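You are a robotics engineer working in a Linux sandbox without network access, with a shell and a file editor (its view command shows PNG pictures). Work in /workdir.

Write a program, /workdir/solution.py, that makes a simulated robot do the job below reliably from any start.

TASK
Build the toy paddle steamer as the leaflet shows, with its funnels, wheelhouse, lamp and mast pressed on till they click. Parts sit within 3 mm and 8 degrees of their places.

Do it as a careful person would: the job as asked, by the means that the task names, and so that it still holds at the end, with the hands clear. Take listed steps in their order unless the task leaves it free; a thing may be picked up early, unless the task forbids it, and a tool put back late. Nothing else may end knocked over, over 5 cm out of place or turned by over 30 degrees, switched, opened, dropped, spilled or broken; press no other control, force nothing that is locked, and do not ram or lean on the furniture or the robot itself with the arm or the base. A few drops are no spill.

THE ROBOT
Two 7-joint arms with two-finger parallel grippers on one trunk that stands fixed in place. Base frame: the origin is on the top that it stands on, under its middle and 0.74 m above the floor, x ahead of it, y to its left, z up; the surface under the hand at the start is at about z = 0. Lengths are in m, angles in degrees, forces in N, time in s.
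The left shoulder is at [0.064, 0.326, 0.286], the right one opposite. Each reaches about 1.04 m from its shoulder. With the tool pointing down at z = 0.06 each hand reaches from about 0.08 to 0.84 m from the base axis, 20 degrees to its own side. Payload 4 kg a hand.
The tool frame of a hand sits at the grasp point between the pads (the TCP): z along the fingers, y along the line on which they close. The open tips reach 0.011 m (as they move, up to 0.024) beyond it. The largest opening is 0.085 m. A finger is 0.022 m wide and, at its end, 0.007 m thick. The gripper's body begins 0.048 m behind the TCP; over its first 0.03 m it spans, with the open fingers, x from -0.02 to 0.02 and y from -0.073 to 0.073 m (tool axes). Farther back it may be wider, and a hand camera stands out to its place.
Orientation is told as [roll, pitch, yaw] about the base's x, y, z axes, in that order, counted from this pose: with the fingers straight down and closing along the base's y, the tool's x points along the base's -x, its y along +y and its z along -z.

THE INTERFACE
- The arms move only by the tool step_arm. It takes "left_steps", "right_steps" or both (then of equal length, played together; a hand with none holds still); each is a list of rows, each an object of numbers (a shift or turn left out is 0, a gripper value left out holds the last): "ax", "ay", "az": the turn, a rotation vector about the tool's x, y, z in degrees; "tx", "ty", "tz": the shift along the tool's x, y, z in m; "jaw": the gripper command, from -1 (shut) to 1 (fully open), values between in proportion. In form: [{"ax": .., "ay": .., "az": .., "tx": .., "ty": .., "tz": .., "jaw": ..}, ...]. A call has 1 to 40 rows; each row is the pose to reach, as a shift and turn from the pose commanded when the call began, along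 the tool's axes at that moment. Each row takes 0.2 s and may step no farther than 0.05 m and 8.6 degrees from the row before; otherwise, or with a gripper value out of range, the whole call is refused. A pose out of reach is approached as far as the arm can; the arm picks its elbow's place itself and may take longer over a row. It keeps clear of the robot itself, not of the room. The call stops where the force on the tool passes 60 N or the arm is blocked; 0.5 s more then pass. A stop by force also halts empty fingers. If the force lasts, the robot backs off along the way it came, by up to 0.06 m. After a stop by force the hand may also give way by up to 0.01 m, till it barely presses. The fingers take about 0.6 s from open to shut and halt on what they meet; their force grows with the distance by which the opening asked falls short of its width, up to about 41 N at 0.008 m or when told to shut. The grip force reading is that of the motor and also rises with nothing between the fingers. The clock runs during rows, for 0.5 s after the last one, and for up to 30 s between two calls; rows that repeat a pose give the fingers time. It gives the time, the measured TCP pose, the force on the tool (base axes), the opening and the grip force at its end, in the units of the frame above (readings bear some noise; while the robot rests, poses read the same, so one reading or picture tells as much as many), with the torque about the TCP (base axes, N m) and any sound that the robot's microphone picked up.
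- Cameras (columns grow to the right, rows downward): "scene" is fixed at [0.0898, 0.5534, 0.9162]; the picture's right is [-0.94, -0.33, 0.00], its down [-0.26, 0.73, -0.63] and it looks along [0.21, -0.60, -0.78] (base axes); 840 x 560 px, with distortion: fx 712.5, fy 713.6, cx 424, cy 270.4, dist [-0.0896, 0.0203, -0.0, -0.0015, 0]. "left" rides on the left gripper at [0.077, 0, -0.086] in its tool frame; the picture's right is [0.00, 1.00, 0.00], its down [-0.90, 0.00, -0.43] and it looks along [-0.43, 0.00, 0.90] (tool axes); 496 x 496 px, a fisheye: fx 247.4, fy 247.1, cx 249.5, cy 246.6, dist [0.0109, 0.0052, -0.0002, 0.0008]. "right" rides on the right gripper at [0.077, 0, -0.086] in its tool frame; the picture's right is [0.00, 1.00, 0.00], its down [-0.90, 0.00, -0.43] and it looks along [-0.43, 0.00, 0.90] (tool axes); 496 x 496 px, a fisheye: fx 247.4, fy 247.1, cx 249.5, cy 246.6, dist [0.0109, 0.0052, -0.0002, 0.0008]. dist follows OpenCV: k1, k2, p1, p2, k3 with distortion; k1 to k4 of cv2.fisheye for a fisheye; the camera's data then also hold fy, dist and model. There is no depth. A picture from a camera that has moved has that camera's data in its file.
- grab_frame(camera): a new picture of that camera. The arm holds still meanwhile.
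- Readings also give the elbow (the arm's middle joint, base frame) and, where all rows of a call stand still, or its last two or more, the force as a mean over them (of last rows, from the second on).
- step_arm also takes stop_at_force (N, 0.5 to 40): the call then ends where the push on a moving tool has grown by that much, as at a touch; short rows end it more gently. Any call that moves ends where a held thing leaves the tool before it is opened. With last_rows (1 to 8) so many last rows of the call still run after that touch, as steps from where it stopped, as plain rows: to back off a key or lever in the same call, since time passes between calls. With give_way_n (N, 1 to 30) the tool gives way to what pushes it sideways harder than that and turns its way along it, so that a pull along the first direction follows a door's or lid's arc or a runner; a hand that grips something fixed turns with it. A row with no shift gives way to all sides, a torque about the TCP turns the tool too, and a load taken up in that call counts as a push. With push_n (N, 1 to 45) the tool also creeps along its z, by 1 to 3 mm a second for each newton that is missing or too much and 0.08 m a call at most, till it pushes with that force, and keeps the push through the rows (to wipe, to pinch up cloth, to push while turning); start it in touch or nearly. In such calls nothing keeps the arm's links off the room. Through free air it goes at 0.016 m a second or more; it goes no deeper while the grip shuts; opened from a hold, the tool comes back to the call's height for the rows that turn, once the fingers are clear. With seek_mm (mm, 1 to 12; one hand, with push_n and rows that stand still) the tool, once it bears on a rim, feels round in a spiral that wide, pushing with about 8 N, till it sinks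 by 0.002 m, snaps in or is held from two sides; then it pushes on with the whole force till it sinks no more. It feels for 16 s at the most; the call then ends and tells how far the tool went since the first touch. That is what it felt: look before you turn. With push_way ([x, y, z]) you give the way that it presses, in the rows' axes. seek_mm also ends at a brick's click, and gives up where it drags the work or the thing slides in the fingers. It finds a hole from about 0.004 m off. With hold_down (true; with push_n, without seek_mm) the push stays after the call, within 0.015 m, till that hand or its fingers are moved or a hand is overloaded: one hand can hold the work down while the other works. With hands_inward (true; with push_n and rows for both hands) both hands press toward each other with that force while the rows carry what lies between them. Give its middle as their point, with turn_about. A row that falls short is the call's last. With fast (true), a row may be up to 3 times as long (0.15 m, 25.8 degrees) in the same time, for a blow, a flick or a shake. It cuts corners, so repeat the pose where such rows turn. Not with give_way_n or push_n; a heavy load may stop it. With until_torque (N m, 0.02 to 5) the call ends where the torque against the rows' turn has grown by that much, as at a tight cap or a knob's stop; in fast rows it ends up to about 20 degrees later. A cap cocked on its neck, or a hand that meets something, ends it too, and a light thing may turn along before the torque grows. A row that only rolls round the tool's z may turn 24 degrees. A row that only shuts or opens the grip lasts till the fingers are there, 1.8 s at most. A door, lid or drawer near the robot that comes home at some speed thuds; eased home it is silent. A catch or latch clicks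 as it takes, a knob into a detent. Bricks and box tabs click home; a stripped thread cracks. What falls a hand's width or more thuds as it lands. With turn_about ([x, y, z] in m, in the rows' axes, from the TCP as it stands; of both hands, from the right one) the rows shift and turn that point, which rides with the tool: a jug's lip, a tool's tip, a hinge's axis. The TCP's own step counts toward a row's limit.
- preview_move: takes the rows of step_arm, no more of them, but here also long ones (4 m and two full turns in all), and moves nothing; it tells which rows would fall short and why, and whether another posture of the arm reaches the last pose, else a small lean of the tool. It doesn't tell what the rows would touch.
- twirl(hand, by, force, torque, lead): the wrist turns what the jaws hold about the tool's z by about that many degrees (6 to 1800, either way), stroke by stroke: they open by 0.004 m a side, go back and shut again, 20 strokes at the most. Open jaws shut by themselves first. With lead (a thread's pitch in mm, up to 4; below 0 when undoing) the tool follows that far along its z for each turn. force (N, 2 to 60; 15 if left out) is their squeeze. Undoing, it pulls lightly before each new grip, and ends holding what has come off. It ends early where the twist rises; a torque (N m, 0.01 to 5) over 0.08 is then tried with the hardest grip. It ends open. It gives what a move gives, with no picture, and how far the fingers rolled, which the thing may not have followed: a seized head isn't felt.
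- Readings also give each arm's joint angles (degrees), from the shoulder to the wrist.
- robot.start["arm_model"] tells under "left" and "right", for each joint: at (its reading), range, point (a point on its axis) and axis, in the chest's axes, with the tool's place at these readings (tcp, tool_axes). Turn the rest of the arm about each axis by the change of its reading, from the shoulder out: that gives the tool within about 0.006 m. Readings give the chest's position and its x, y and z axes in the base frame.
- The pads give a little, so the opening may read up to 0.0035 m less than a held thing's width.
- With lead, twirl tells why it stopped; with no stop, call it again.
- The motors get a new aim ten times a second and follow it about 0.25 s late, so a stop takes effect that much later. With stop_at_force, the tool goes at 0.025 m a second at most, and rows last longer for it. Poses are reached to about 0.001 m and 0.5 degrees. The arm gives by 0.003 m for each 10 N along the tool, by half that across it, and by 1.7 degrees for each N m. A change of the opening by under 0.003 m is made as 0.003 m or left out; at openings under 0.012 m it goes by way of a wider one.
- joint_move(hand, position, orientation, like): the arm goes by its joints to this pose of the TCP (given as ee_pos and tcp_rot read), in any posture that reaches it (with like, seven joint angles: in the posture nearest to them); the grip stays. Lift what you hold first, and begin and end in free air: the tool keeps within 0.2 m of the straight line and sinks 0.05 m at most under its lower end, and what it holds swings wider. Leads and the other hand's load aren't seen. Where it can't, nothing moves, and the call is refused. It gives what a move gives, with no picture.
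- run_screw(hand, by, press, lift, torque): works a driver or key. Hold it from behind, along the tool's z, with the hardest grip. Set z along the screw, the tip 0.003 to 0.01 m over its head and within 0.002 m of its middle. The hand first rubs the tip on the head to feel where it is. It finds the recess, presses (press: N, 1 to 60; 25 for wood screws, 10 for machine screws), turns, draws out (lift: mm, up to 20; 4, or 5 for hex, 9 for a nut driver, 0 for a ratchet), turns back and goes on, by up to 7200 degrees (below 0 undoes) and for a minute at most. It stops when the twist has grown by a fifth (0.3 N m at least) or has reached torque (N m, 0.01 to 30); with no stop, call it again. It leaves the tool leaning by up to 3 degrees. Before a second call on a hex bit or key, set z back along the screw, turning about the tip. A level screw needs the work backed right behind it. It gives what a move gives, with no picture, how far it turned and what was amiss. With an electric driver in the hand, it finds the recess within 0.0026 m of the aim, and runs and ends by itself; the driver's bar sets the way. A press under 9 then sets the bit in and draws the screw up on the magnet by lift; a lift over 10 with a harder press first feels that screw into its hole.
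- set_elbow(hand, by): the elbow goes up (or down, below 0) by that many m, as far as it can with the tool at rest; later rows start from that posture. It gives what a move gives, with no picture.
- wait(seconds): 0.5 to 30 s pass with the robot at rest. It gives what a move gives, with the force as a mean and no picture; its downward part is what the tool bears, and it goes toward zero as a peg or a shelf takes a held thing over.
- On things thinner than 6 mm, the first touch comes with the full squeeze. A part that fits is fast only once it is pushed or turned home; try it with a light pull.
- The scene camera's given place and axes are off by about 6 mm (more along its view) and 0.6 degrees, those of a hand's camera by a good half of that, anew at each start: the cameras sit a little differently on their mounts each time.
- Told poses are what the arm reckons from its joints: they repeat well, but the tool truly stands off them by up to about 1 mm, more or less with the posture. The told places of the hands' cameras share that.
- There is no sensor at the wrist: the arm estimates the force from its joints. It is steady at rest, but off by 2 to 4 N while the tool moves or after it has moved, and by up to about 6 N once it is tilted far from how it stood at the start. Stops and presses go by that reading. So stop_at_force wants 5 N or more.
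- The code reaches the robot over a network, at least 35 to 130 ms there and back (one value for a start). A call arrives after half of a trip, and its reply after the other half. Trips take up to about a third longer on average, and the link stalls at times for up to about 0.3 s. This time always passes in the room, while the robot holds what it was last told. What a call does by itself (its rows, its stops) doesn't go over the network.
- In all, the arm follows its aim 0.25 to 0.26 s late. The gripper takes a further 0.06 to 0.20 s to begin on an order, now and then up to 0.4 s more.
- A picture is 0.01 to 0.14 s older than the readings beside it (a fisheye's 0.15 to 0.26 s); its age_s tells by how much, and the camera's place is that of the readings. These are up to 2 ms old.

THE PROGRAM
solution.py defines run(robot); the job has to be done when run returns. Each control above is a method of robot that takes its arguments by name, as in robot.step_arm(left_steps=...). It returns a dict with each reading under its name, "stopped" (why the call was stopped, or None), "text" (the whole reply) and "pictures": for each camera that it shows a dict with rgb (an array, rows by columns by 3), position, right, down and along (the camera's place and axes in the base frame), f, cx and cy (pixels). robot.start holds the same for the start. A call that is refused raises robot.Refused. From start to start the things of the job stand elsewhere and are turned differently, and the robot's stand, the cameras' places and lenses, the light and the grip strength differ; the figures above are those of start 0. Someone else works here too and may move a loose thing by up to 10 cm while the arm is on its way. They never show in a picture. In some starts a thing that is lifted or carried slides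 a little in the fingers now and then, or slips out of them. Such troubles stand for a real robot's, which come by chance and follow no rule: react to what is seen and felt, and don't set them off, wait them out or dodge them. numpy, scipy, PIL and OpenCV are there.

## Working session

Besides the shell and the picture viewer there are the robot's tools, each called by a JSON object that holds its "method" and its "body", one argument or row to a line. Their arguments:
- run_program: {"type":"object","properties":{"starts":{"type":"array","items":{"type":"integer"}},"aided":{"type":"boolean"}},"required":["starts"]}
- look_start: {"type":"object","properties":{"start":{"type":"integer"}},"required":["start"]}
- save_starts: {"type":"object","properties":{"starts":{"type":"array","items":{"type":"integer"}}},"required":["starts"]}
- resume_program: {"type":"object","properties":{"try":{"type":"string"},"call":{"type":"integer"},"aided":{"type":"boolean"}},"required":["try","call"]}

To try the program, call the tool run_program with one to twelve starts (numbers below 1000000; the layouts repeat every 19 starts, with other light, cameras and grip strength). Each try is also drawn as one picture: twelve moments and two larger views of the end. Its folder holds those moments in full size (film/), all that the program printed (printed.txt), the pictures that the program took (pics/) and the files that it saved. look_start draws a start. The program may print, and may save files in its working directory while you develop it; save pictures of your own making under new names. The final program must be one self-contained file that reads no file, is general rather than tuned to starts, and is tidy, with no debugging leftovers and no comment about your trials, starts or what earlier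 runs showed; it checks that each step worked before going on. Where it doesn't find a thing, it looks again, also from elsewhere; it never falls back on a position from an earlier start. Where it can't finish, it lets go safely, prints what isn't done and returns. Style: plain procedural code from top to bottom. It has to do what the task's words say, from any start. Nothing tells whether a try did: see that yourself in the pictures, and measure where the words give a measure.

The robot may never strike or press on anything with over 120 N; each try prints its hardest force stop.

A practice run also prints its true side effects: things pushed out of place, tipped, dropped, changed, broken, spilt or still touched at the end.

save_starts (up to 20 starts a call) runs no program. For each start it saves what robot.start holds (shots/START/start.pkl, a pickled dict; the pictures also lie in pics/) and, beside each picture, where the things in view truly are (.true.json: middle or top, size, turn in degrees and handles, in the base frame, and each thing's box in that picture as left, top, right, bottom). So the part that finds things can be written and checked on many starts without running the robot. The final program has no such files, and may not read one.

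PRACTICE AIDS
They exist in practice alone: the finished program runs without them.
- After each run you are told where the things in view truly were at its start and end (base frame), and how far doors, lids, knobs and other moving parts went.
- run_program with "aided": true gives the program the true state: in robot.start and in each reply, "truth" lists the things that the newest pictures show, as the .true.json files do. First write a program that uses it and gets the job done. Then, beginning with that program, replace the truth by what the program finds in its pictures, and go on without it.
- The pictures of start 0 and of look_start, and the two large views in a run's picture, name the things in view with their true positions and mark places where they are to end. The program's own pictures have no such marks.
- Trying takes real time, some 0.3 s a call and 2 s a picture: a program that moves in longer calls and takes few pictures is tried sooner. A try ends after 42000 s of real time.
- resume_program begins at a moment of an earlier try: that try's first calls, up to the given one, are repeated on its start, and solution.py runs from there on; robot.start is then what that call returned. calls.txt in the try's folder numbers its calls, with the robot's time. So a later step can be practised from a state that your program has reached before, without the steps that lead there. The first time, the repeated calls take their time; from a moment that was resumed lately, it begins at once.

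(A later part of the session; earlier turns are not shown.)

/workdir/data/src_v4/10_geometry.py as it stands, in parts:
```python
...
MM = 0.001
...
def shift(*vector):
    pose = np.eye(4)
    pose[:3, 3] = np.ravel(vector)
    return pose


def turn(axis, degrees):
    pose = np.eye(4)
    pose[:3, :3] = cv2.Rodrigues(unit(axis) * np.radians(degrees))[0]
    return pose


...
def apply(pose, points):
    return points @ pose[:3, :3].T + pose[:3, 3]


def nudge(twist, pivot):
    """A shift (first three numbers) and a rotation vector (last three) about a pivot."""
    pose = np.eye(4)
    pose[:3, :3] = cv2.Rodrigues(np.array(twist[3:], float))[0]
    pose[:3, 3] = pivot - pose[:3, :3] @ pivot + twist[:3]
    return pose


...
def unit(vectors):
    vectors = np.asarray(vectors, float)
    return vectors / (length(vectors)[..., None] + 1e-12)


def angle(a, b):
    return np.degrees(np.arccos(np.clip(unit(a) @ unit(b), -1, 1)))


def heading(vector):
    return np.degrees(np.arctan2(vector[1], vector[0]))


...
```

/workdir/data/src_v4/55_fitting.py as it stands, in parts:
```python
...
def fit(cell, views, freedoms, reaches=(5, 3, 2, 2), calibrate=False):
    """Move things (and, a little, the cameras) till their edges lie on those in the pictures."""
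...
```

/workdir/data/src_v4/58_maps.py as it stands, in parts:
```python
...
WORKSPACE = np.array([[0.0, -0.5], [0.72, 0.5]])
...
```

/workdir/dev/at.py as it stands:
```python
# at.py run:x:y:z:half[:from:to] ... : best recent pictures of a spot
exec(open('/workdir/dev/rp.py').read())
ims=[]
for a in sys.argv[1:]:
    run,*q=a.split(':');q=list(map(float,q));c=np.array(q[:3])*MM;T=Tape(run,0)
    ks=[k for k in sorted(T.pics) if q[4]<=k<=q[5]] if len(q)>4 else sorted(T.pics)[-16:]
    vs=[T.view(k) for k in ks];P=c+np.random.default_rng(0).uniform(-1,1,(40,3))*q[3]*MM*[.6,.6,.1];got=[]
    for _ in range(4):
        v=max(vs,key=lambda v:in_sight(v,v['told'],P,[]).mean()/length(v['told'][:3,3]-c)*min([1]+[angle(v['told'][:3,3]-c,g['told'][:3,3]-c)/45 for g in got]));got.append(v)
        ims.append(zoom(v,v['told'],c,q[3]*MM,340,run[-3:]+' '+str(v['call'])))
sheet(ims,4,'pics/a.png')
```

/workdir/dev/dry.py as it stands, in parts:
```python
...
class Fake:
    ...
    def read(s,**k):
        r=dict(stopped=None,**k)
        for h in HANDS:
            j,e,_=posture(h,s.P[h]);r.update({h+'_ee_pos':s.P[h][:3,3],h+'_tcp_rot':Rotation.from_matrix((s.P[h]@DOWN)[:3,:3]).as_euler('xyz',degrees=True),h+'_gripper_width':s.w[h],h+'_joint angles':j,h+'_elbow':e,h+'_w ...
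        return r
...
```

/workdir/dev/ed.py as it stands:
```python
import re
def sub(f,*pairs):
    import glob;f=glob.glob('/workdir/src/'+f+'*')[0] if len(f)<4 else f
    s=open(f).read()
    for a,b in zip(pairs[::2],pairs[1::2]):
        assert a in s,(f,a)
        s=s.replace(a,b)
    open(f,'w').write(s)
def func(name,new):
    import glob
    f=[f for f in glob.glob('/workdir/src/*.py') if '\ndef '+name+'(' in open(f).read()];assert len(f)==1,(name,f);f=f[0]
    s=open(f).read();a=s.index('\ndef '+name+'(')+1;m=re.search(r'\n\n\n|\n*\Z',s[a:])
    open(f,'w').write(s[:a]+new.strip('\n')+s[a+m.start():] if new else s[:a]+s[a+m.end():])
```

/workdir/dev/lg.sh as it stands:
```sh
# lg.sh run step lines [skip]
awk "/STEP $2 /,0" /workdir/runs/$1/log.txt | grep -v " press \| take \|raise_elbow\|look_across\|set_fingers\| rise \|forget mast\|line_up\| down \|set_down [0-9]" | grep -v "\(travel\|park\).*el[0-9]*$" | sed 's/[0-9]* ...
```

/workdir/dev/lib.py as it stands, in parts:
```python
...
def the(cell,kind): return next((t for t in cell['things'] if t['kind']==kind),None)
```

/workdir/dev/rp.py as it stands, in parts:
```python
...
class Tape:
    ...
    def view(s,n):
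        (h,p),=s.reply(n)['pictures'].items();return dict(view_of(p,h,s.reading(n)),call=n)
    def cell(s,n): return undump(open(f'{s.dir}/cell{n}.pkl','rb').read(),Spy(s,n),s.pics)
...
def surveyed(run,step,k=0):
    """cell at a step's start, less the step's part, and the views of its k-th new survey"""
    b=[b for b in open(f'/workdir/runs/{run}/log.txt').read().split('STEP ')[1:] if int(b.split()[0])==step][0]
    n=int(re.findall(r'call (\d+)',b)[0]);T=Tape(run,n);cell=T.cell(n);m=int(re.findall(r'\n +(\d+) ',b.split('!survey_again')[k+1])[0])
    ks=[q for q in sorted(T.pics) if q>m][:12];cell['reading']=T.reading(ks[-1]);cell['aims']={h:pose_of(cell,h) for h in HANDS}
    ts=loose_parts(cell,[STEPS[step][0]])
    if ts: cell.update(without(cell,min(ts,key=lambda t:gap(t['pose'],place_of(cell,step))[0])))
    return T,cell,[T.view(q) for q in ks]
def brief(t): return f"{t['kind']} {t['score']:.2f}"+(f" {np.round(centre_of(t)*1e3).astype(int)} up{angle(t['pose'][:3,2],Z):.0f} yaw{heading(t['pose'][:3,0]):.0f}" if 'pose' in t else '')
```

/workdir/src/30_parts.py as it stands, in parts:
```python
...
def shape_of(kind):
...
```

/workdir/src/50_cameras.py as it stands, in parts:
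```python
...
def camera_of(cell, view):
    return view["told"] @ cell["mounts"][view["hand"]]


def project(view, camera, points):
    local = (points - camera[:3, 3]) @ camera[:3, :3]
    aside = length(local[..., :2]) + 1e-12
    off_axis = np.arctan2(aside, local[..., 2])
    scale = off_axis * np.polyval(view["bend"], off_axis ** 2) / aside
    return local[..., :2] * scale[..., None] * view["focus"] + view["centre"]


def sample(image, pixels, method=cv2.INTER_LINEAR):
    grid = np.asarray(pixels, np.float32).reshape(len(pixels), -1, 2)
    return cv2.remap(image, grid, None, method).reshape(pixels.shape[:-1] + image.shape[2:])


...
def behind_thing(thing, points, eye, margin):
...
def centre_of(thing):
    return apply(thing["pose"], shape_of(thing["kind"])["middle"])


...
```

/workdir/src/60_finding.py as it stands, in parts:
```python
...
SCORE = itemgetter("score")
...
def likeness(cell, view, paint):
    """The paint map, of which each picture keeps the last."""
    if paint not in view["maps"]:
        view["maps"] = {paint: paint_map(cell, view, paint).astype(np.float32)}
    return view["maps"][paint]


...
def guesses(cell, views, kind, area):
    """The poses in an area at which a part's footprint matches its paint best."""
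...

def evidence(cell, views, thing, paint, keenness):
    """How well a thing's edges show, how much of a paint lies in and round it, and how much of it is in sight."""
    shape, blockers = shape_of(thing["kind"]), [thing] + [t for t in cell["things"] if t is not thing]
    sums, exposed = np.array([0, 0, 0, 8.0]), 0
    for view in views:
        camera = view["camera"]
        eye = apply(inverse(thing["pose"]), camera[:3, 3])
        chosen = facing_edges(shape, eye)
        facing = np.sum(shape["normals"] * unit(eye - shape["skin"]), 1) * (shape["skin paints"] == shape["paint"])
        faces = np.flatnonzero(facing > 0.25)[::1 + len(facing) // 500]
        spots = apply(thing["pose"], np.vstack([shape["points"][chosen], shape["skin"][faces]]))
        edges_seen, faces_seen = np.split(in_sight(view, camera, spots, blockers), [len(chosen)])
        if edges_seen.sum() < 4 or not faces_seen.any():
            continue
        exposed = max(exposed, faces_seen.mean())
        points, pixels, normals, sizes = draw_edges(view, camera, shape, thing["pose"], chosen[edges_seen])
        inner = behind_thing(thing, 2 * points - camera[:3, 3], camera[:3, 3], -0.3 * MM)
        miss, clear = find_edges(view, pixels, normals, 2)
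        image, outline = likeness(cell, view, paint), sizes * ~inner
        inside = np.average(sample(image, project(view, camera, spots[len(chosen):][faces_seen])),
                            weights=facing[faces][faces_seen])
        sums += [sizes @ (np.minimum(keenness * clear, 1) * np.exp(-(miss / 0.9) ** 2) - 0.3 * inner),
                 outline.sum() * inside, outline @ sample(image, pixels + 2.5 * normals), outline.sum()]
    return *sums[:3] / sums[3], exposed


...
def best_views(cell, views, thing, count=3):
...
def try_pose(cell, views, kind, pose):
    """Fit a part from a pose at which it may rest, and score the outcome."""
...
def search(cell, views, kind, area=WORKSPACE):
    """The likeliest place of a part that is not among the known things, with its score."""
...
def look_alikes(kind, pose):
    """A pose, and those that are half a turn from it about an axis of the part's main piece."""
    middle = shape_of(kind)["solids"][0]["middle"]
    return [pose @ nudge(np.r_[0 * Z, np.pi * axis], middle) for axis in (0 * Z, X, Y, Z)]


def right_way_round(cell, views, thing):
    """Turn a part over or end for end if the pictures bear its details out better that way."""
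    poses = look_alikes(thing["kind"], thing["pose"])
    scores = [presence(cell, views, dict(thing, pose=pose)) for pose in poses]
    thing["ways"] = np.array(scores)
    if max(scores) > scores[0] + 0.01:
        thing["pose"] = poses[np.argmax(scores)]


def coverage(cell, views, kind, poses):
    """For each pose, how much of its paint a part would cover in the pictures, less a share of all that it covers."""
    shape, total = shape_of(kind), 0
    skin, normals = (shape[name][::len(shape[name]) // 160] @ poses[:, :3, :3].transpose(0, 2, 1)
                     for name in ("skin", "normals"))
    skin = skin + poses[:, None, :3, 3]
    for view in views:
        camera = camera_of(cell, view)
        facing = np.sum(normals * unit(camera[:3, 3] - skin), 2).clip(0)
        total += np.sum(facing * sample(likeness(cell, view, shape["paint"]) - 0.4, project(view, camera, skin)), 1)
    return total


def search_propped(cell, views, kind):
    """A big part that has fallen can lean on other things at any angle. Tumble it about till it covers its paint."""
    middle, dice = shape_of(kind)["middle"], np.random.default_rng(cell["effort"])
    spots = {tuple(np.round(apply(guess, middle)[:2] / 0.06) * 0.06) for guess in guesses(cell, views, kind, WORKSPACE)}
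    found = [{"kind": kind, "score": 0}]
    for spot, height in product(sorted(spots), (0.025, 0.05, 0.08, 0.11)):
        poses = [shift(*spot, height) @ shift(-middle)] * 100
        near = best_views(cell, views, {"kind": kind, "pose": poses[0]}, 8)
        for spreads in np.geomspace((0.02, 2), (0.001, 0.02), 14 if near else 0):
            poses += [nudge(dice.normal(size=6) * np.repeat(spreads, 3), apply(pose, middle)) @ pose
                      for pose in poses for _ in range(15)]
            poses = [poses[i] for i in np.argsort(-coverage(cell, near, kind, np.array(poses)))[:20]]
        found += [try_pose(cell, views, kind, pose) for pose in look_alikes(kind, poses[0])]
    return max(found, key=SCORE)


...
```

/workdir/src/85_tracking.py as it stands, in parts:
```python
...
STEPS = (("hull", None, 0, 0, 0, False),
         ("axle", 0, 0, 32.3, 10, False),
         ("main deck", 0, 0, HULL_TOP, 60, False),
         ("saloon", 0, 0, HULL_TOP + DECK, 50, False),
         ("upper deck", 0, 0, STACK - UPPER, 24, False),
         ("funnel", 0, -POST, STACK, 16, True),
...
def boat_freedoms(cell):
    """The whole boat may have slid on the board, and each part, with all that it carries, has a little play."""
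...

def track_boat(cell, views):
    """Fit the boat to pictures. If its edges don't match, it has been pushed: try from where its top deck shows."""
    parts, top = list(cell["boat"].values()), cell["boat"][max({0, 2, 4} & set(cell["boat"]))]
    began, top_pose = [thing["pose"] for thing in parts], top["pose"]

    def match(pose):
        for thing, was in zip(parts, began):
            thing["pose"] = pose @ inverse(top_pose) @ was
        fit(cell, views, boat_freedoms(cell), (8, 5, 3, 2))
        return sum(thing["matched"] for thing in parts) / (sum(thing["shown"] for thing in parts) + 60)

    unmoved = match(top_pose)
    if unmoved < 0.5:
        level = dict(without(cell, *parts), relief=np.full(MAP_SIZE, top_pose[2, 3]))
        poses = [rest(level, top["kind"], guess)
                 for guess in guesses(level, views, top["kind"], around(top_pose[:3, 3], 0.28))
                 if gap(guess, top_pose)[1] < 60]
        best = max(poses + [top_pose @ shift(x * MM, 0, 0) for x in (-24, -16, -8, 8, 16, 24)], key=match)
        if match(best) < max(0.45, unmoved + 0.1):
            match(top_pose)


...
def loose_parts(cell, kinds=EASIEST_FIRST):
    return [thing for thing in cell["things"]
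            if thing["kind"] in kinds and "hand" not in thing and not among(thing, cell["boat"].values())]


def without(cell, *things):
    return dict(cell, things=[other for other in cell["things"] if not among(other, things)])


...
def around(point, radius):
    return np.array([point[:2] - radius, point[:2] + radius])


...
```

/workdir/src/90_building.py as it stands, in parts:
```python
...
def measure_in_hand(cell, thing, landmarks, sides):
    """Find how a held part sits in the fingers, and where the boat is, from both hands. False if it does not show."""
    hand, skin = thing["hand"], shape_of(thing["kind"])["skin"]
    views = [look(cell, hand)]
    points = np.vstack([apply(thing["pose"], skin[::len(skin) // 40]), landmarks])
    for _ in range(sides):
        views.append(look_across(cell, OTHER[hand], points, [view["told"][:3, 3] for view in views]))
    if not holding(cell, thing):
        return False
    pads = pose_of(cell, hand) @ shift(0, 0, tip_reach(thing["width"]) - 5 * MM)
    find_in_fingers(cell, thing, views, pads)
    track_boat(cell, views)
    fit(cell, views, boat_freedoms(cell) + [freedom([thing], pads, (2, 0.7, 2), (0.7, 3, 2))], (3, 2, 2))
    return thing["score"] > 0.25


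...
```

```bash
cd /workdir && for f in runs/*/log.txt; do if ! grep -q "!drops" $f; then awk -v f=$f '/^STEP/{s=$2" "$3" "$4} /thud|left the|leaves|slipped/{print f, s, substr($0,1,170)}' $f; fi; done | sed 's/runs\///; s/\/log.txt//' | cut -c1-200 | head -50
```

```text
021_start118 8 funnel top     232 563s/1695 r travel 14 [ 475.2 -193.6  106.7] F [ 0. -2.  1.] w15.1 el8 {'stopped': 'stopped in row 5 (right hand): the held thing left the tool; the commanded pos
021_start118 10 roof call     339 796s/2199 l travel 28 [374.2 137.4 135.4] F [-0.  1.  0.] w30.0 el70 {'stopped': 'stopped in row 17 (left hand): the held thing left the tool; the commanded pose 
021_start119 2 main deck     82 188s/965 l travel 11 [372.2  45.7 190.6] F [-1.  1.  0.] w47.9 el6 {'stopped': 'stopped in row 5 (left hand): the held thing left the tool; the commanded pose is n
021_start127 4 upper deck     129 353s/1296 l travel 33 [306.3  -5.9 145.6] F [-0.  1. -0.] w42.0 el40 {'stopped': 'stopped in row 33 (left hand): the held thing left the tool; the commanded pose 
```

```bash
cd /workdir && ls runs | head -80 | tr '\n' ' '; for d in runs/*; do for f in $d/log.txt $d/printed.txt; do [ -f $f ] && ! grep -q "!drops" $f && awk -v f=$d '/^STEP/{s=$2" "$3" "$4} /left the tool/{print f, s, substr($0,1,130)}' $f; done; done | sed 's/runs\///' | cut -c1-200 | head -50;  sh dev/lg.sh 022_start129 17 30
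```

```text
002_start1 003_start0 004_start0 005_start0 005_start4 005_start6 006_start0 007_start1 007_start10 007_start11 007_start12 007_start13 007_start14 007_start2 007_start3 007_start5 007_start7 007_start8 007_start9 008_start15 008_start16 008_start17 008_start18 009_start0 010_start0 011_start0 012_start0 013_start0 014_start0 015_start0 016_start100 016_start101 016_start102 016_start103 016_start104 016_start105 016_start106 016_start107 016_start96 016_start97 016_start98 016_start99 017_start108 017_start109 017_start110 017_start111 017_start112 017_start113 017_start114 017_start115 017_start116 017_start117 018_start108 019_start108 020_start108 021_start118 021_start119 021_start120 021_start121 021_start122 021_start123 021_start124 021_start125 021_start126 021_start127 022_start128 022_start129 022_start130 022_start131 022_start132 022_start133 022_start134 022_start135 022_start136 022_start137 016_start103 7 funnel top     184 398s/1306 l travel 35 [375.1  57.1 153.8] F [ 2.  1. -1.] w15.6 el69 {'stopped': 'stopped in row 26 (left hand): the held 
016_start98 8 funnel top     290 619s/1871 l travel 18 [259.4 -51.8 156.4] F [-2. -1.  1.] w15.7 el10 {'stopped': 'stopped in row 11 (left hand): the held 
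017_start111 9 wheelhouse call     294 656s/1556 r travel 40 [384.7  67.4 104.6] F [-0. -1.  2.] w23.9 el179 {'stopped': 'stopped in row 23 (right hand): the hel
017_start112 2 main deck     86 220s/831 r travel 9 [373.1 -52.9 134.5] F [ 1. -2.  0.] w47.9 el7 {'stopped': 'stopped in row 4 (right hand): the held thin
017_start113 4 upper deck     120 297s/1027 l travel 29 [300.7 -82.9 158.1] F [ 0. -2.  3.] w43.9 el5 {'stopped': 'stopped in row 22 (left hand): the held t
017_start115 4 upper deck     113 243s/910 r travel 30 [ 257.5 -351.2   63.4] F [-1.  2. -1.] w44.0 el56 {'stopped': 'stopped in row 1 (right hand): the hel
017_start115 7 funnel top     238 503s/1403 l travel 35 [392.7 239.5 110.3] F [-0.  0.  1.] w15.6 el17 {'stopped': 'stopped in row 14 (left hand): the held 
017_start117 12 lamp call     370 847s/1997 l travel 37 [483.2 282.4 206.8] F [1. 2. 1.] w0.0 el5 {'stopped': 'stopped in row 24 (left hand): the held thing
021_start118 8 funnel top     232 563s/1695 r travel 14 [ 475.2 -193.6  106.7] F [ 0. -2.  1.] w15.1 el8 {'stopped': 'stopped in row 5 (right hand): the hel
021_start118 10 roof call     339 796s/2199 l travel 28 [374.2 137.4 135.4] F [-0.  1.  0.] w30.0 el70 {'stopped': 'stopped in row 17 (left hand): the held 
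021_start119 2 main deck     82 188s/965 l travel 11 [372.2  45.7 190.6] F [-1.  1.  0.] w47.9 el6 {'stopped': 'stopped in row 5 (left hand): the held thin
021_start127 4 upper deck     129 353s/1296 l travel 33 [306.3  -5.9 145.6] F [-0.  1. -0.] w42.0 el40 {'stopped': 'stopped in row 33 (left hand): the held 
STEP 17 flag call 618 MB 287
 plan flag (3.05, 'right', 0.006, 45, 45) 0.8s
 close 621 True 1.16 [ 114.6 -269.4 10. ] moved [0.6 0.2 0. ] [ 0. -0. -0.5]
 plan flag (2.67, 'right', 0.006, 45, 45) 0.3s
 628 r travel 21 [ 160.3 -221.5 94. ] F [-2. -1. 3.] w2.7 {'stopped': 'stopped in row 6 (right hand): the held thing left the tool; the commanded pose is now the measured one'}
 !DROP flag [ 162.6 -223.3 75.8]
 !forget flag
 !survey_again
 found 6s flag 1.05 [ 146 -240 12] 5
 plan flag (2.26, 'right', 0.006, 34, 37) 0.3s
 close 671 True 1.16 [ 145.5 -240.3 12.2] moved [ 0.1 -0.2 0.4] [-0.7 1.2 -0.8]
 plan flag (1.84, 'right', 0.006, 32, 37) 0.3s
 held True 0.95 hull [-0.1 0.7 0. ] [-0. 0. -0.1] slid [ 0.7 -0.1 -0.6] [-0.2 -0.5 1.3] off [-0.3 -0.3 32. ] [ 1. 0.1 -0.9]
 short 0.1
 aside [130.5 -0.4] yaws [-90.0, -90.3, -90.0]
 seen flag True True 1.01 hull [-0.1 0.1 0. ] [ 0. -0. -0.] off [ 0.2 -0.5 -0.1] [ 0.1 -0.1 -0.5]
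STEP 0 hull call 693 MB 287
 axle offset -0.7 699
```

```bash
cd /workdir && awk '/ 632 /,0' runs/022_start131/log.txt | cut -c1-200 | grep -v " press " | head -30; grep -n "blocked" runs/022_start131/log.txt | cut -c1-250; grep -n "hull" runs/022_start131/log.txt | tail -12 | cut -c1-150
```

```text
    632 1851s/4915 l look_across 18 [254.7  26.  210.7] F [-0. -0. -0.] w85.3 el7
  held True 0.79 hull [ 3.8 -1.   0. ] [-0.   0.   0.9] slid [ 0.3 -1.  -0.5] [ 0.4  0.2 -1.5] off [-2.4  1.  16.3] [ 1.4 -0.2 -0. ]
    635 1863s/4940 r down 7 [314.8 -87.1 153.1] F [3. 1. 0.] w16.0 el64
    636 1864s/4942 r down 3 [314.7 -87.2 149.2] F [2. 1. 6.] w16.0 el64
  short 0.4
  aside [55.6  0.3] yaws [-88.0, -89.1, -88.0]
    678 1906s/5104 r set_fingers 1 [313.  -84.5 143.8] F [2. 2. 2.] w20.7 el70
    679 1907s/5106 r rise 4 [312.7 -84.6 193.8] F [ 2.  1. -1.] w20.7 el67
  seen lamp False True 0.05 hull [-0.8  0.3  0. ] [0.  0.  0.3] off [-0.5  0.8  0.1] [-1.3 -0.4 -0. ]
  !forget lamp
STEP 0 hull call 683 MB 288
    684 1925s/5131 l look_across 22 [367.7  74.8 210.1] F [-1. -0.  2.] w85.3 el62
    687 1929s/5137 r look_across 3 [312.9 -84.6 193.3] F [ 2.  1. -1.] w85.3 el67
  axle offset -2.0 689
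    690 1949s/5162 r travel 40 [224.  -16.6 104.9] F [ 1. -1.  0.] w0.0 el98
    691 1950s/5163 r travel 1 [224.  -16.7  60.5] F [ 0. -1.  2.] w0.0 el96
    692 1952s/5165 r centre_axle 8 [237.7 -15.8  60.8] F [-0.  0.  0.] w0.0 el98
    693 1953s/5165 r centre_axle 1 [230.3 -16.7  60.5] F [0. 0. 2.] w0.0 el97
    694 1954s/5167 r rise 4 [230.6 -16.6 120.5] F [ 0. -2. -1.] w0.0 el96
    697 1966s/5180 r look_across 32 [ 252.8 -135.2  162.2] F [ 1. -0.  1.] w85.3 el8
  axle offset 2.5 699
    700 1978s/5195 l park 21 [379.6 473.  240. ] F [ 1. -1. -0.] w85.3 el61
    701 1981s/5198 r travel 13 [405.4   6.5  60.6] F [ 0. -1.  1.] w0.0 el25
    702 1983s/5201 r centre_axle 7 [392.3   4.   60.4] F [ 1. -1. -0.] w0.0 el24
    703 1984s/5202 r centre_axle 1 [399.9   6.   60.6] F [ 0. -1.  0.] w0.0 el25
    704 1985s/5204 r rise 5 [399.2   5.6 121.1] F [-1. -0. -1.] w0.0 el24
    705 1992s/5211 l look_across 23 [317.8 107.4 253.1] F [-0. -2.  0.] w85.3 el78
    708 1996s/5217 r look_across 3 [399.1   5.7 120.7] F [-1. -0. -1.] w84.7 el24
  axle offset -0.4 710
    711 2004s/5225 l park 19 [380.  472.2 241.2] F [-0. -0. -0.] w85.3 el63
557:    665 1894s/5053 r press 2 [314.4 -86.9 143.6] F [2. 1. 5.] w16.0 el69 {'stopped': 'stopped in row 2 (right hand): the arm was blocked (hand on something outside); the commanded pose is now the '}
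222:  seen funnel top True True 0.89 hull [-0.1 -0.1 -0. ] [ 0. -0.  0.] off [0.5 0.2 0.4] [ 0.1 -1.6 -0. ]
235:  held True 0.8 hull [-0.5  0.4 -0. ] [ 0.   0.  -0.2] slid [ 0.7 -0.1  0.6] [-1.  -1.6 -0.4] off [ -0.2   0.3 -16.8] [-0.7 -1.4 -0. ]
241:  seen funnel top True True 1.06 hull [ 0.   0.1 -0. ] [-0.  -0.  -0.1] off [-0.1  0.9 -0.3] [-0.7 -0.6 -0. ]
255:  held True 1.32 hull [ 0.4 -0.3 -0. ] [-0. -0.  0.] slid [-0.3  0.4  0.2] [-0.6  0.4 -0.6] off [-0.3  0.9 16.4] [ 0.5 -0.3  0.1]
268:  seen wheelhouse True True 1.2 hull [-0.2 -0.2 -0. ] [0. 0. 0.] off [0.7 0.1 0.6] [ 0.  -1.4 -0.4]
281:  held True 1.08 hull [-0.1 -0.1 -0. ] [0.  0.  0.2] slid [-0.5 -0.4 -0. ] [-0.3  0.2 -0.2] off [ 0.   0.1 26.9] [-0.3  0.2  0. ]
287:  seen roof True True 0.94 hull [0.1 0.  0. ] [ 0.  0. -0.] off [ 0.7 -0.5  0.1] [-0.6 -0.1  0. ]
300:  held True 1.19 hull [-0.4  0.5  0. ] [-0.   0.   0.3] slid [-0.1  0.4  0. ] [-0.2  1.1 -0.2] off [ 0.7 -0.  17.6] [ 0.1 -1.  -0.1]
306:  seen lifeboat True True 1.34 hull [-0.2  0.1  0. ] [-0.   0.  -0.2] off [ 0.1  0.1 -0. ] [-0.4  0.1  0.3]
525:  held True 0.79 hull [ 3.8 -1.   0. ] [-0.   0.   0.9] slid [ 0.3 -1.  -0.5] [ 0.4  0.2 -1.5] off [-2.4  1.  16.3] [ 1.4 -0.2 -0. ]
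566:  seen lamp False True 0.05 hull [-0.8  0.3  0. ] [0.  0.  0.3] off [-0.5  0.8  0.1] [-1.3 -0.4 -0. ]
568:STEP 0 hull call 683 MB 288
```

```bash
cd /workdir && cat > /tmp/t1.py <<'E'
exec(open('/workdir/dev/rp.py').read())
T=Tape('022_start131',398);cell=T.cell(398);cell.update(without(cell,*loose_parts(cell,['lamp'])))
ks=sorted(T.pics);print([k for k in ks if k>545])
parts=list(cell['boat'].values());began=[t['pose'] for t in parts];H=began[0]
for calls in ([k for k in ks if 552<k<588],[598],[611],[631,634],[681,683]):
    views=[T.view(k) for k in calls];print(calls)
    for x,y,yaw in ((0,0,0),(0,0,6),(0,8,6),(0,8,12),(0,16,12),(0,8,0),(0,-8,-6)):
        for t,w in zip(parts,began): t['pose']=H@shift(x*MM,y*MM,0)@turn(Z,yaw)@inverse(H)@w
        t0=time.time();fit(cell,views,boat_freedoms(cell),(8,5,3,2))
        print('  ',x,y,yaw,round(sum(t['matched'] for t in parts)/(sum(t['shown'] for t in parts)+60),2),parts[0]['pose'][:2,3]*1e3,round(heading(parts[0]['pose'][:3,0]),1),round(time.time()-t0,1))
E
OMP_NUM_THREADS=1 python /tmp/t1.py
```

```text
[546, 550, 553, 556, 559, 562, 565, 568, 571, 574, 577, 581, 584, 587, 590, 598, 606, 611, 624, 631, 634, 675, 677, 681, 683, 686, 689, 696, 699, 707, 710]
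[553, 556, 559, 562, 565, 568, 571, 574, 577, 581, 584, 587]
   0 0 0 0.64 [309.1  -8.4] -89.2 1.8
   0 0 6 0.27 [306.7  -6.6] -86.9 1.7
   0 8 6 0.32 [312.4  -7.5] -86.1 1.6
   0 8 12 0.21 [312.9  -6.7] -79.5 1.7
   0 16 12 0.21 [321.6  -5.9] -78.2 1.6
   0 8 0 0.41 [309.4  -7.9] -89.1 1.6
   0 -8 -6 0.21 [296.8  -6.6] -97.5 1.6
[598]
   0 0 0 0.17 [304.1  -7.5] -90.9 0.1
   0 0 6 0.16 [308.8  -4.1] -83.1 0.1
   0 8 6 0.17 [313.7  -4.9] -84.6 0.1
   0 8 12 0.24 [314.3  -2.8] -77.4 0.1
   0 16 12 0.29 [322.5  -7. ] -77.4 0.1
   0 8 0 0.25 [313.2  -7.3] -88.9 0.1
   0 -8 -6 0.21 [297.8  -6.7] -95.5 0.1
[611]
   0 0 0 0.14 [305.2  -4.2] -90.8 0.1
   0 0 6 0.13 [305.9  -3.4] -83.8 0.1
   0 8 6 0.15 [313.8  -4.4] -84.4 0.1
   0 8 12 0.1 [314.1  -4.4] -78.0 0.1
   0 16 12 0.22 [322.7  -5.8] -77.2 0.1
   0 8 0 0.13 [314.4  -4.5] -88.5 0.1
   0 -8 -6 0.12 [298.7  -5. ] -95.4 0.1
[631, 634]
   0 0 0 0.12 [305.6  -5.3] -90.7 0.3
   0 0 6 0.12 [305.6  -5.3] -85.8 0.3
   0 8 6 0.1 [313.9  -3.9] -84.1 0.3
   0 8 12 0.12 [314.2  -4.9] -78.3 0.3
   0 16 12 0.41 [322.2  -8.7] -78.6 0.3
   0 8 0 0.13 [314.1  -4.5] -89.4 0.3
   0 -8 -6 0.1 [297.5  -4.9] -96.3 0.3
[681, 683]
   0 0 0 0.17 [306.   -4.6] -90.6 0.3
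   0 0 6 0.14 [305.7  -4.8] -84.7 0.3
   0 8 6 0.16 [314.   -5.1] -84.4 0.3
   0 8 12 0.16 [314.7  -4.5] -77.3 0.3
   0 16 12 0.58 [322.5 -10.1] -77.9 0.3
   0 8 0 0.15 [313.6  -4.3] -89.2 0.3
   0 -8 -6 0.12 [298.8  -4.2] -95.4 0.3
```

```bash
cd /workdir && cp -r src data/src_v5 && cat > /tmp/e1.py <<'E'
exec(open('/workdir/dev/ed.py').read())
func('coverage','''
def cover_paints(cell, views, things, spreads):
    """Try moves of some things together, ever smaller ones, for that by which they cover most of their paints."""
    dice, pivot, sights = np.random.default_rng(cell["effort"]), centre_of(things[0]), []
    for thing, view in product(things, views):
        shape, camera = shape_of(thing["kind"]), camera_of(cell, view)
        skin, normals = apply(thing["pose"], shape["skin"]), shape["normals"] @ thing["pose"][:3, :3].T
        bare = np.flatnonzero(shape["skin paints"] == shape["paint"])[::len(skin) // 160]
        for other in things:
            bare = bare if other is thing else bare[~behind_thing(other, skin[bare], camera[:3, 3], MM)]
        if len(bare):
            sights.append((view, camera, likeness(cell, view, shape["paint"]) - 0.4, skin[bare], normals[bare]))
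    moves = [np.eye(4)] * 100
    for share in np.geomspace(1, 0.015, 14):
        moves += [nudge(share * dice.normal(size=6) * spreads, apply(move, pivot)) @ move for move in moves * 15]
        transposed, covered = np.transpose(moves, (0, 2, 1))[..., :3], np.zeros(len(moves))
        for view, camera, image, skin, normals in sights:
            points = skin @ transposed[:, :3] + transposed[:, 3:]
            facing = np.sum(normals @ transposed[:, :3] * unit(camera[:3, 3] - points), 2).clip(0)
            covered += np.sum(facing * sample(image, project(view, camera, points)), 1)
        moves = [moves[i] for i in np.argsort(-covered)[:20]]
    return moves[0]
''')
func('search_propped','''
def search_propped(cell, views, kind):
    """A big part that has fallen can lean on other things at any angle. Tumble it about wherever its paint shows."""
    middle, found = shape_of(kind)["middle"], [{"kind": kind, "score": 0}]
    spots = {tuple(np.round(apply(guess, middle)[:2] / 0.06) * 0.06) for guess in guesses(cell, views, kind, WORKSPACE)}
    for spot, height in product(sorted(spots), (0.025, 0.05, 0.08, 0.11)):
        thing = {"kind": kind, "pose": shift(*spot, height) @ shift(-middle)}
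        tumble = cover_paints(cell, best_views(cell, views, thing, 8), [thing], np.repeat((0.03, 2), 3))
        found += [try_pose(cell, views, kind, pose) for pose in look_alikes(kind, tumble @ thing["pose"])]
    return max(found, key=SCORE)
''')
func('track_boat','''
def track_boat(cell, views):
    """Fit the boat to pictures. If its edges don't match, it has been pushed: search by its paints. True if found."""
    parts = list(cell["boat"].values())
    began = [dict(thing) for thing in parts]

    def match(push):
        for thing, was in zip(parts, began):
            thing["pose"] = push @ was["pose"]
        fit(cell, views, boat_freedoms(cell), (8, 5, 3, 2))
        return sum(thing["matched"] for thing in parts) / (sum(thing["shown"] for thing in parts) + 60)

    unmoved = match(np.eye(4))
    if unmoved < 0.5:
        bright = [thing for thing in began if thing["kind"] in ("hull", "axle", "main deck", "upper deck")]
        push = cover_paints(cell, views, bright, np.array([0.04, 0.04, 0, 0, 0, 0.2]))
        best = max((shift(x * MM, y * MM, 0) @ push for x, y in product((-5, 0, 5), (-14, -7, 0, 7, 14))), key=match)
        if match(best) > max(0.35, unmoved + 0.1):
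            return match(parts[0]["pose"] @ inverse(began[0]["pose"])) > 0.35
    return match(np.eye(4)) > 0.25 if unmoved < 0.5 else True
''')
E
python /tmp/e1.py; cat > /tmp/t2.py <<'E'
exec(open('/workdir/dev/rp.py').read())
T=Tape('022_start131',398)
for calls in ([598],[611],[631,634],[681,683],[686,689]):
    cell=T.cell(398);cell.update(without(cell,*loose_parts(cell,['lamp'])))
    views=[T.view(k) for k in calls];t0=time.time()
    P=cover_paints(cell,views,[cell['boat'][i] for i in (0,1,2,4)],np.array([0.04, 0.04, 0, 0, 0, 0.2]))@cell['boat'][0]['pose'];t1=time.time()
    ok=track_boat(cell,views);H=cell['boat'][0]['pose']
    print(calls,P[:2,3]*1e3,round(heading(P[:3,0]),1),ok,H[:2,3]*1e3,round(heading(H[:3,0]),1),round(t1-t0,1),round(time.time()-t1,1))
E
OMP_NUM_THREADS=1 python /tmp/t2.py
```

```text
[598] [520.9 -57.2] -95.6 False [304.1  -7.5] -90.9 0.4 1.9
[611] [325.  -20.1] -77.7 True [323.2 -13. ] -77.9 0.3 2.6
[631, 634] [320.6 -12.8] -79.0 True [323.1 -14. ] -78.6 0.6 5.9
[681, 683] [324.   -4.8] -80.1 True [322.8 -11.3] -77.9 0.6 5.8
[686, 689] [326.7 -16.1] -76.1 True [322.5 -10.6] -78.0 0.6 6.3
```

```bash
cd /workdir && cat > /tmp/e2.py <<'E'
exec(open('/workdir/dev/ed.py').read())
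func('track_boat','''
def track_boat(cell, views):
    """Fit the boat to pictures. If its edges don't match, it has been pushed: search by its paints. True if found."""
    parts = list(cell["boat"].values())
    began = [dict(thing) for thing in parts]

    def match(push):
        for thing, was in zip(parts, began):
            thing["pose"] = push @ was["pose"]
        fit(cell, views, boat_freedoms(cell), (8, 5, 3, 2))
        return sum(thing["matched"] for thing in parts) / (sum(thing["shown"] for thing in parts) + 60)

    score = match(np.eye(4))
    if score < 0.5:
        bright = [thing for thing in began if thing["kind"] in ("hull", "axle", "main deck", "upper deck")]
        push = cover_paints(cell, views, bright, np.array([0.04, 0.04, 0, 0, 0, 0.2]))
        best = max((push @ shift(began[0]["pose"][:3, :2] @ offset * MM)
                    for offset in product((-14, -7, 0, 7, 14), (-5, 0, 5))), key=match)
        score = match(best if match(best) > max(0.35, score + 0.1) else np.eye(4))
    cell["match"] = score
    return score > 0.25
''')
sub('60','def evidence(cell, views, thing, paint, keenness):','def evidence(cell, views, thing, paint, keenness, inner_cost=0.3):','- 0.3 * inner)','- inner_cost * inner)')
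func('right_way_round','''
def right_side_up(cell, views, thing):
    """Turn a deck's pose over if the pictures bear out its pegs better that way."""
    poses, paint = look_alikes(thing["kind"], thing["pose"]), shape_of(thing["kind"])["paint"]
    scores = [evidence(cell, views, dict(thing, pose=pose), paint, 2.5, 0.13)[0] for pose in poses]
    thing["ways"] = np.array(scores)
    if max(scores[2:]) > max(scores[:2]) + 0.01:
        thing["pose"] = poses[np.argmax(scores)]
''')
sub('60','(0 * Z, X, Y, Z)]','(0 * Z, Z, X, Y)]')
E
python /tmp/e2.py; cat > /tmp/t3.py <<'E'
exec(open('/workdir/dev/rp.py').read())
np.set_printoptions(precision=3)
for run in sys.argv[1:]:
    log=open(f'/workdir/runs/{run}/log.txt').read()
    for b in log.split('STEP ')[1:]:
        step=int(b.split()[0])
        if step not in (2,4): continue
        n=int(re.findall(r'call (\d+)',b)[0]);T=Tape(run,n);cell=T.cell(n);kind=STEPS[step][0];t=the(cell,kind);o=without(cell,t)
        vs=t['views']
        if vs:
            q=try_pose(o,vs,kind,t['pose']);right_side_up(o,q['views'],q);print(run,kind,'survey',q['ways']-q['ways'][0])
        for call,x,y in re.findall(r'close (\d+) True \S+ \[ *(\S+) +(\S+)',b)[:3]:
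            v=[T.view(int(call))];q=search(o,v,kind,around(np.array([float(x),float(y)])*MM,shape_of(kind)['radius']+.02));s=brief(q)
            right_side_up(o,v,q);print('    ',call,s,q['ways']-q['ways'][0],flush=True)
E
OMP_NUM_THREADS=1 python /tmp/t3.py 022_start133 022_start134 022_start135 022_start131 021_start127 021_start119 > /tmp/a.txt 2>&1 & OMP_NUM_THREADS=1 python /tmp/t3.py 022_start128 022_start129 022_start136 022_start137 021_start120 021_start121 021_start122 > /tmp/b.txt 2>&1; wait; cat /tmp/a.txt /tmp/b.txt
```

```text
022_start133 main deck survey [ 0.    -0.634 -0.116 -0.639]
     63 main deck 1.10 [455 -24  25] up0 yaw-90 [ 0.    -0.592 -0.091 -0.569]
022_start133 upper deck survey [ 0.    -0.095 -0.109 -0.109]
     134 upper deck 1.10 [ 231 -326   18] up0 yaw115 [ 0.    -0.081 -0.055 -0.055]
     184 upper deck 0.43 [ 335 -224   17] up178 yaw16 [ 0.     0.    -0.005  0.017]
     225 upper deck 0.50 [ 349 -225   25] up171 yaw10 [ 0.     0.    -0.026 -0.013]
022_start134 main deck survey [ 0.    -0.617 -0.098 -0.618]
     67 main deck 1.09 [454 -24  25] up0 yaw-90 [ 0.    -0.537 -0.06  -0.505]
022_start134 upper deck survey [ 0.    -0.087 -0.092 -0.092]
     110 upper deck 1.10 [ 208 -366   18] up0 yaw17 [ 0.    -0.08  -0.025 -0.025]
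     161 upper deck 0.90 [262 -99  18] up167 yaw-56 [ 0.     0.    -0.036 -0.039]
     203 upper deck 0.91 [262 -99  18] up167 yaw-56 [ 0.    -0.001 -0.037 -0.039]
022_start135 main deck survey [ 0.    -0.62  -0.108 -0.624]
     66 main deck 1.10 [405 -25  25] up0 yaw-90 [ 0.    -0.568 -0.082 -0.553]
022_start135 upper deck survey [ 0.    -0.124 -0.139 -0.139]
     109 upper deck 1.12 [ 195 -346   18] up0 yaw-146 [ 0.    -0.096 -0.072 -0.072]
022_start131 main deck survey [ 0.    -0.663 -0.129 -0.672]
     78 main deck 1.09 [407 -55  25] up0 yaw-90 [ 0.    -0.545 -0.099 -0.545]
     81 main deck 1.08 [407 -55  25] up0 yaw-90 [ 0.    -0.53  -0.082 -0.505]
     130 main deck 1.06 [408 -59  25] up0 yaw-90 [ 0.    -0.513 -0.074 -0.484]
022_start131 upper deck survey [ 0.    -0.12  -0.135 -0.135]
     200 upper deck 1.03 [ 283 -321   18] up0 yaw-17 [ 0.    -0.166 -0.143 -0.143]
021_start127 main deck survey [ 0.    -0.639 -0.119 -0.652]
     76 main deck 1.05 [415  74  25] up0 yaw-89 [ 0.    -0.482 -0.065 -0.474]
     79 main deck 1.10 [415  74  25] up0 yaw-89 [ 0.    -0.576 -0.077 -0.555]
021_start127 upper deck survey [ 0.    -0.105 -0.116 -0.116]
     123 upper deck 0.96 [ 201 -317   18] up0 yaw79 [ 0.    -0.116 -0.103 -0.103]
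     171 upper deck 0.77 [245  53  18] up0 yaw-90 [ 0.    -0.036  0.041  0.041]
     212 upper deck 0.81 [257  77  17] up0 yaw-90 [ 0.    -0.018  0.035  0.035]
021_start119 main deck survey [ 0.    -0.625 -0.118 -0.64 ]
     76 main deck 1.08 [405 -25  25] up0 yaw-90 [ 0.    -0.407 -0.032 -0.411]
     126 main deck 1.08 [404   2  25] up0 yaw-95 [ 0.    -0.428 -0.03  -0.417]
021_start119 upper deck survey [ 0.    -0.097 -0.108 -0.108]
     169 upper deck 1.11 [ 239 -332   18] up0 yaw-92 [ 0.    -0.099 -0.071 -0.071]
022_start128 main deck survey [ 0.    -0.613 -0.116 -0.622]
     67 main deck 1.09 [456 -24  25] up0 yaw-90 [ 0.    -0.535 -0.079 -0.515]
022_start128 upper deck survey [ 0.    -0.094 -0.097 -0.097]
     110 upper deck 1.13 [ 210 -255   18] up0 yaw-21 [ 0.    -0.084 -0.062 -0.062]
022_start129 main deck survey [ 0.    -0.645 -0.127 -0.655]
     65 main deck 1.09 [405 -24  25] up0 yaw-90 [ 0.    -0.47  -0.07  -0.457]
022_start129 upper deck survey [ 0.    -0.137 -0.143 -0.143]
     109 upper deck 1.00 [ 271 -298   18] up0 yaw161 [ 0.    -0.107 -0.084 -0.084]
022_start136 main deck survey [ 0.    -0.615 -0.101 -0.619]
     64 main deck 1.11 [455 -24  25] up0 yaw-90 [ 0.    -0.599 -0.087 -0.575]
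022_start136 upper deck survey [ 0.    -0.104 -0.116 -0.116]
     110 upper deck 1.05 [ 259 -330   18] up0 yaw157 [ 0.    -0.104 -0.092 -0.092]
022_start137 main deck survey [ 0.    -0.627 -0.12  -0.647]
     112 main deck 1.07 [455 -25  25] up0 yaw-90 [ 0.    -0.53  -0.091 -0.52 ]
022_start137 upper deck survey [ 0.    -0.126 -0.146 -0.146]
     153 upper deck 1.18 [ 225 -318   18] up0 yaw-3 [ 0.    -0.089 -0.055 -0.055]
021_start120 main deck survey [ 0.    -0.629 -0.111 -0.635]
     76 main deck 1.10 [405 -25  25] up0 yaw-90 [ 0.    -0.581 -0.081 -0.554]
021_start120 upper deck survey [ 0.    -0.109 -0.119 -0.118]
     119 upper deck 1.11 [ 164 -311   18] up0 yaw-87 [ 0.    -0.129 -0.109 -0.108]
021_start121 main deck survey [ 0.    -0.601 -0.108 -0.614]
     67 main deck 1.09 [455 -24  25] up0 yaw-90 [ 0.    -0.605 -0.102 -0.576]
021_start121 upper deck survey [ 0.    -0.123 -0.129 -0.129]
     110 upper deck 0.97 [ 271 -307   18] up0 yaw-151 [ 0.    -0.132 -0.096 -0.096]
021_start122 main deck survey [ 0.    -0.637 -0.119 -0.643]
     67 main deck 1.13 [404 -25  25] up0 yaw-90 [ 0.    -0.645 -0.132 -0.619]
021_start122 upper deck survey [ 0.    -0.099 -0.117 -0.117]
     111 upper deck 1.13 [ 240 -330   18] up0 yaw110 [ 0.    -0.126 -0.094 -0.094]
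```

```bash
cd /workdir && OMP_NUM_THREADS=1 python dev/at.py 021_start127:250:60:20:110:130:172 022_start134:262:-99:18:100:120:162 022_start130:355:0:70:170:70:110
```

```text
(no output)
```

View /workdir/pics/a.png

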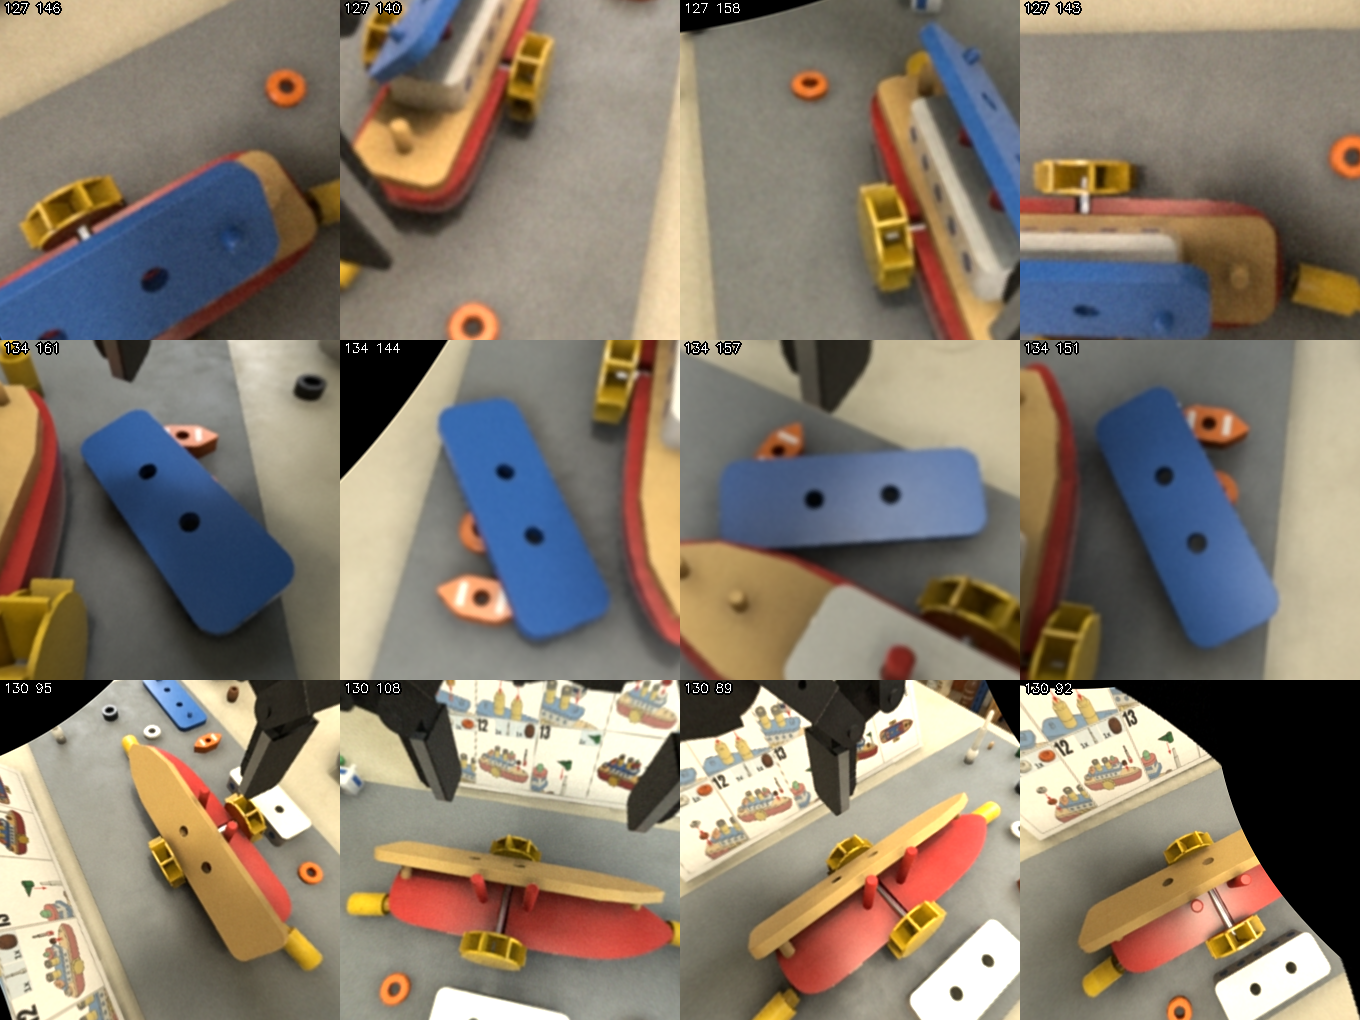

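```bash
cd /workdir && grep -h "  found" runs/022*/log.txt | awk 'length($0)<260' | cut -c1-220 | head -70
```

```text
  found 62s funnel top 0.76 [356 -26 136] 2; mast 0.74 [ 456 -280   50] 0
  found 44s wheelhouse 1.03 [501  14  24] 90; mast 0.73 [ 456 -280   50] 0
  found 37s lamp 0.93 [304 303  17] 90; mast 0.70 [ 456 -280   50] 0
  found 20s orange ring 0.99 [295  83  13] 0; mast 0.73 [ 456 -280   50] 0
  found 27s mast 0.65 [ 355 -133  103] 0
  found 42s funnel 1.03 [222  61  21] 90; mast 0.73 [ 405 -280   50] 0
  found 58s lamp 0.83 [306 -60 140] 4; mast 0.74 [ 405 -280   50] 0
  found 59s orange ring 0.88 [305  87  63] 13; mast 0.72 [ 405 -280   50] 0
  found 6s flag 1.05 [ 146 -240   12] 5
  found 23s mast 0.65 [ 405 -280   50] 0
  found 25s mast 0.73 [ 405 -280   50] 0
  found 43s mast 0.70 [ 405 -280   50] 0
  found 71s mast 0.74 [ 405 -280   50] 0
  found 23s main deck 1.15 [408 -59  25] 0; mast 0.68 [ 404 -281   50] 0
  found 78s saloon 1.15 [304  -6  72] 0; mast 0.76 [ 404 -281   50] 0
  found 61s lamp 0.68 [318 117  17] 90; mast 0.65 [ 404 -281   50] 0
  found 20s lamp 0.81 [318 117  17] 90; mast 0.79 [ 404 -281   50] 0
  found 29s lamp 0.86 [318 117  17] 90; mast 0.75 [ 404 -281   50] 0
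  found 26s lamp 0.79 [318 117  17] 90; mast 0.81 [ 404 -281   50] 0
  found 65s roof 0.51 [483 188  15] 31; mast 0.72 [ 405 -280   50] 0
  found 61s roof 0.62 [485 186  13] 16; barrel 0.84 [ 373 -408   10] 90; mast 0.78 [ 405 -280   50] 0
  found 51s lifeboat 1.35 [305  52  99] 1; mast 0.69 [ 405 -280   50] 0
  found 43s mast 0.76 [ 405 -280   50] 0
  found 47s barrel 0.52 [ 374 -407   10] 0; mast 0.75 [ 405 -280   50] 0
  found 35s barrel 1.12 [ 307 -100   69] 1; mast 0.72 [ 405 -280   50] 0
  found 18s 
  found 21s 
  found 21s 
  found 21s 
  found 23s main deck 1.05 [354 -22  65] 0; mast 0.66 [ 455 -280   50] 0
  found 111s upper deck 0.91 [ 342 -226   22] 170; funnel 0.90 [ 410 -199   21] 90; funnel top 0.56 [465 363  17] 172; mast 0.64 [ 455 -280   50] 0
  found 150s upper deck 0.60 [ 342 -230   17] 178; funnel 0.63 [ 410 -200   21] 90; funnel top 0.51 [464 360  22] 169; mast 0.74 [ 455 -280   50] 0
  found 176s upper deck 0.56 [ 342 -225   17] 178; flag 0.76 [ 313 -327   19] 0; mast 0.72 [ 455 -280   50] 0
  found 93s upper deck 0.95 [ 342 -226   22] 169; funnel 0.90 [ 411 -200   21] 90; mast 0.64 [ 455 -280   50] 0
  found 133s upper deck 0.93 [261 -99  18] 167; flag 0.75 [ 494 -338   19] 0; funnel top 0.66 [351 347  11] 37; mast 0.72 [ 454 -280   50] 0
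  found 79s upper deck 0.94 [262 -99  17] 167; orange ring 0.54 [ 249 -157   27] 180; funnel top 0.58 [352 346  17] 15; mast 0.75 [ 454 -280   50] 0
  found 92s upper deck 0.95 [263 -97  26] 13; lifeboat 1.34 [ 254 -155   16] 0; orange ring 0.53 [ 249 -156   27] 0; funnel top 0.64 [351 347  11] 38; mast 0.72 [ 454 -280   50] 0
  found 81s upper deck 1.06 [306  -6  94] 1; mast 0.63 [ 405 -282   50] 0
  found 40s funnel 0.96 [381 100  21] 90; mast 0.67 [ 405 -281   50] 0
  found 62s funnel 1.00 [425 119  21] 90; funnel top 0.72 [556 342  18] 180; mast 0.74 [ 405 -281   50] 0
  found 76s lamp 0.80 [264 319  17] 90; funnel top 0.71 [ 310 -386   13] 45; mast 0.65 [ 405 -281   50] 0
  found 28s mast 0.49 [ 305 -136  102] 1
  found 83s wheelhouse 0.71 [590 244  15] 90; funnel top 0.80 [ 299 -243   22] 90; mast 0.77 [ 454 -281   50] 0
  found 89s wheelhouse 0.79 [590 244  15] 90; funnel top 0.82 [355 -29 136] 1; mast 0.76 [ 454 -280   50] 0
  found 23s barrel 1.13 [ 356 -103   69] 1; mast 0.81 [ 454 -281   50] 0
  found 25s mast 0.67 [ 356 -135  103] 0
  found 42s axle 0.76 [335 -17  61] 24; funnel top 0.85 [385 197  15] 0; mast 0.77 [ 455 -281   50] 0
  found 51s wheelhouse 0.78 [356 -60 118] 1; mast 0.78 [ 455 -281   50] 0
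  found 61s lamp 0.68 [336 161  17] 90; mast 0.72 [ 455 -281   50] 0
  found 17s barrel 0.85 [ 395 -106   19] 90; mast 0.80 [ 455 -281   50] 0
```

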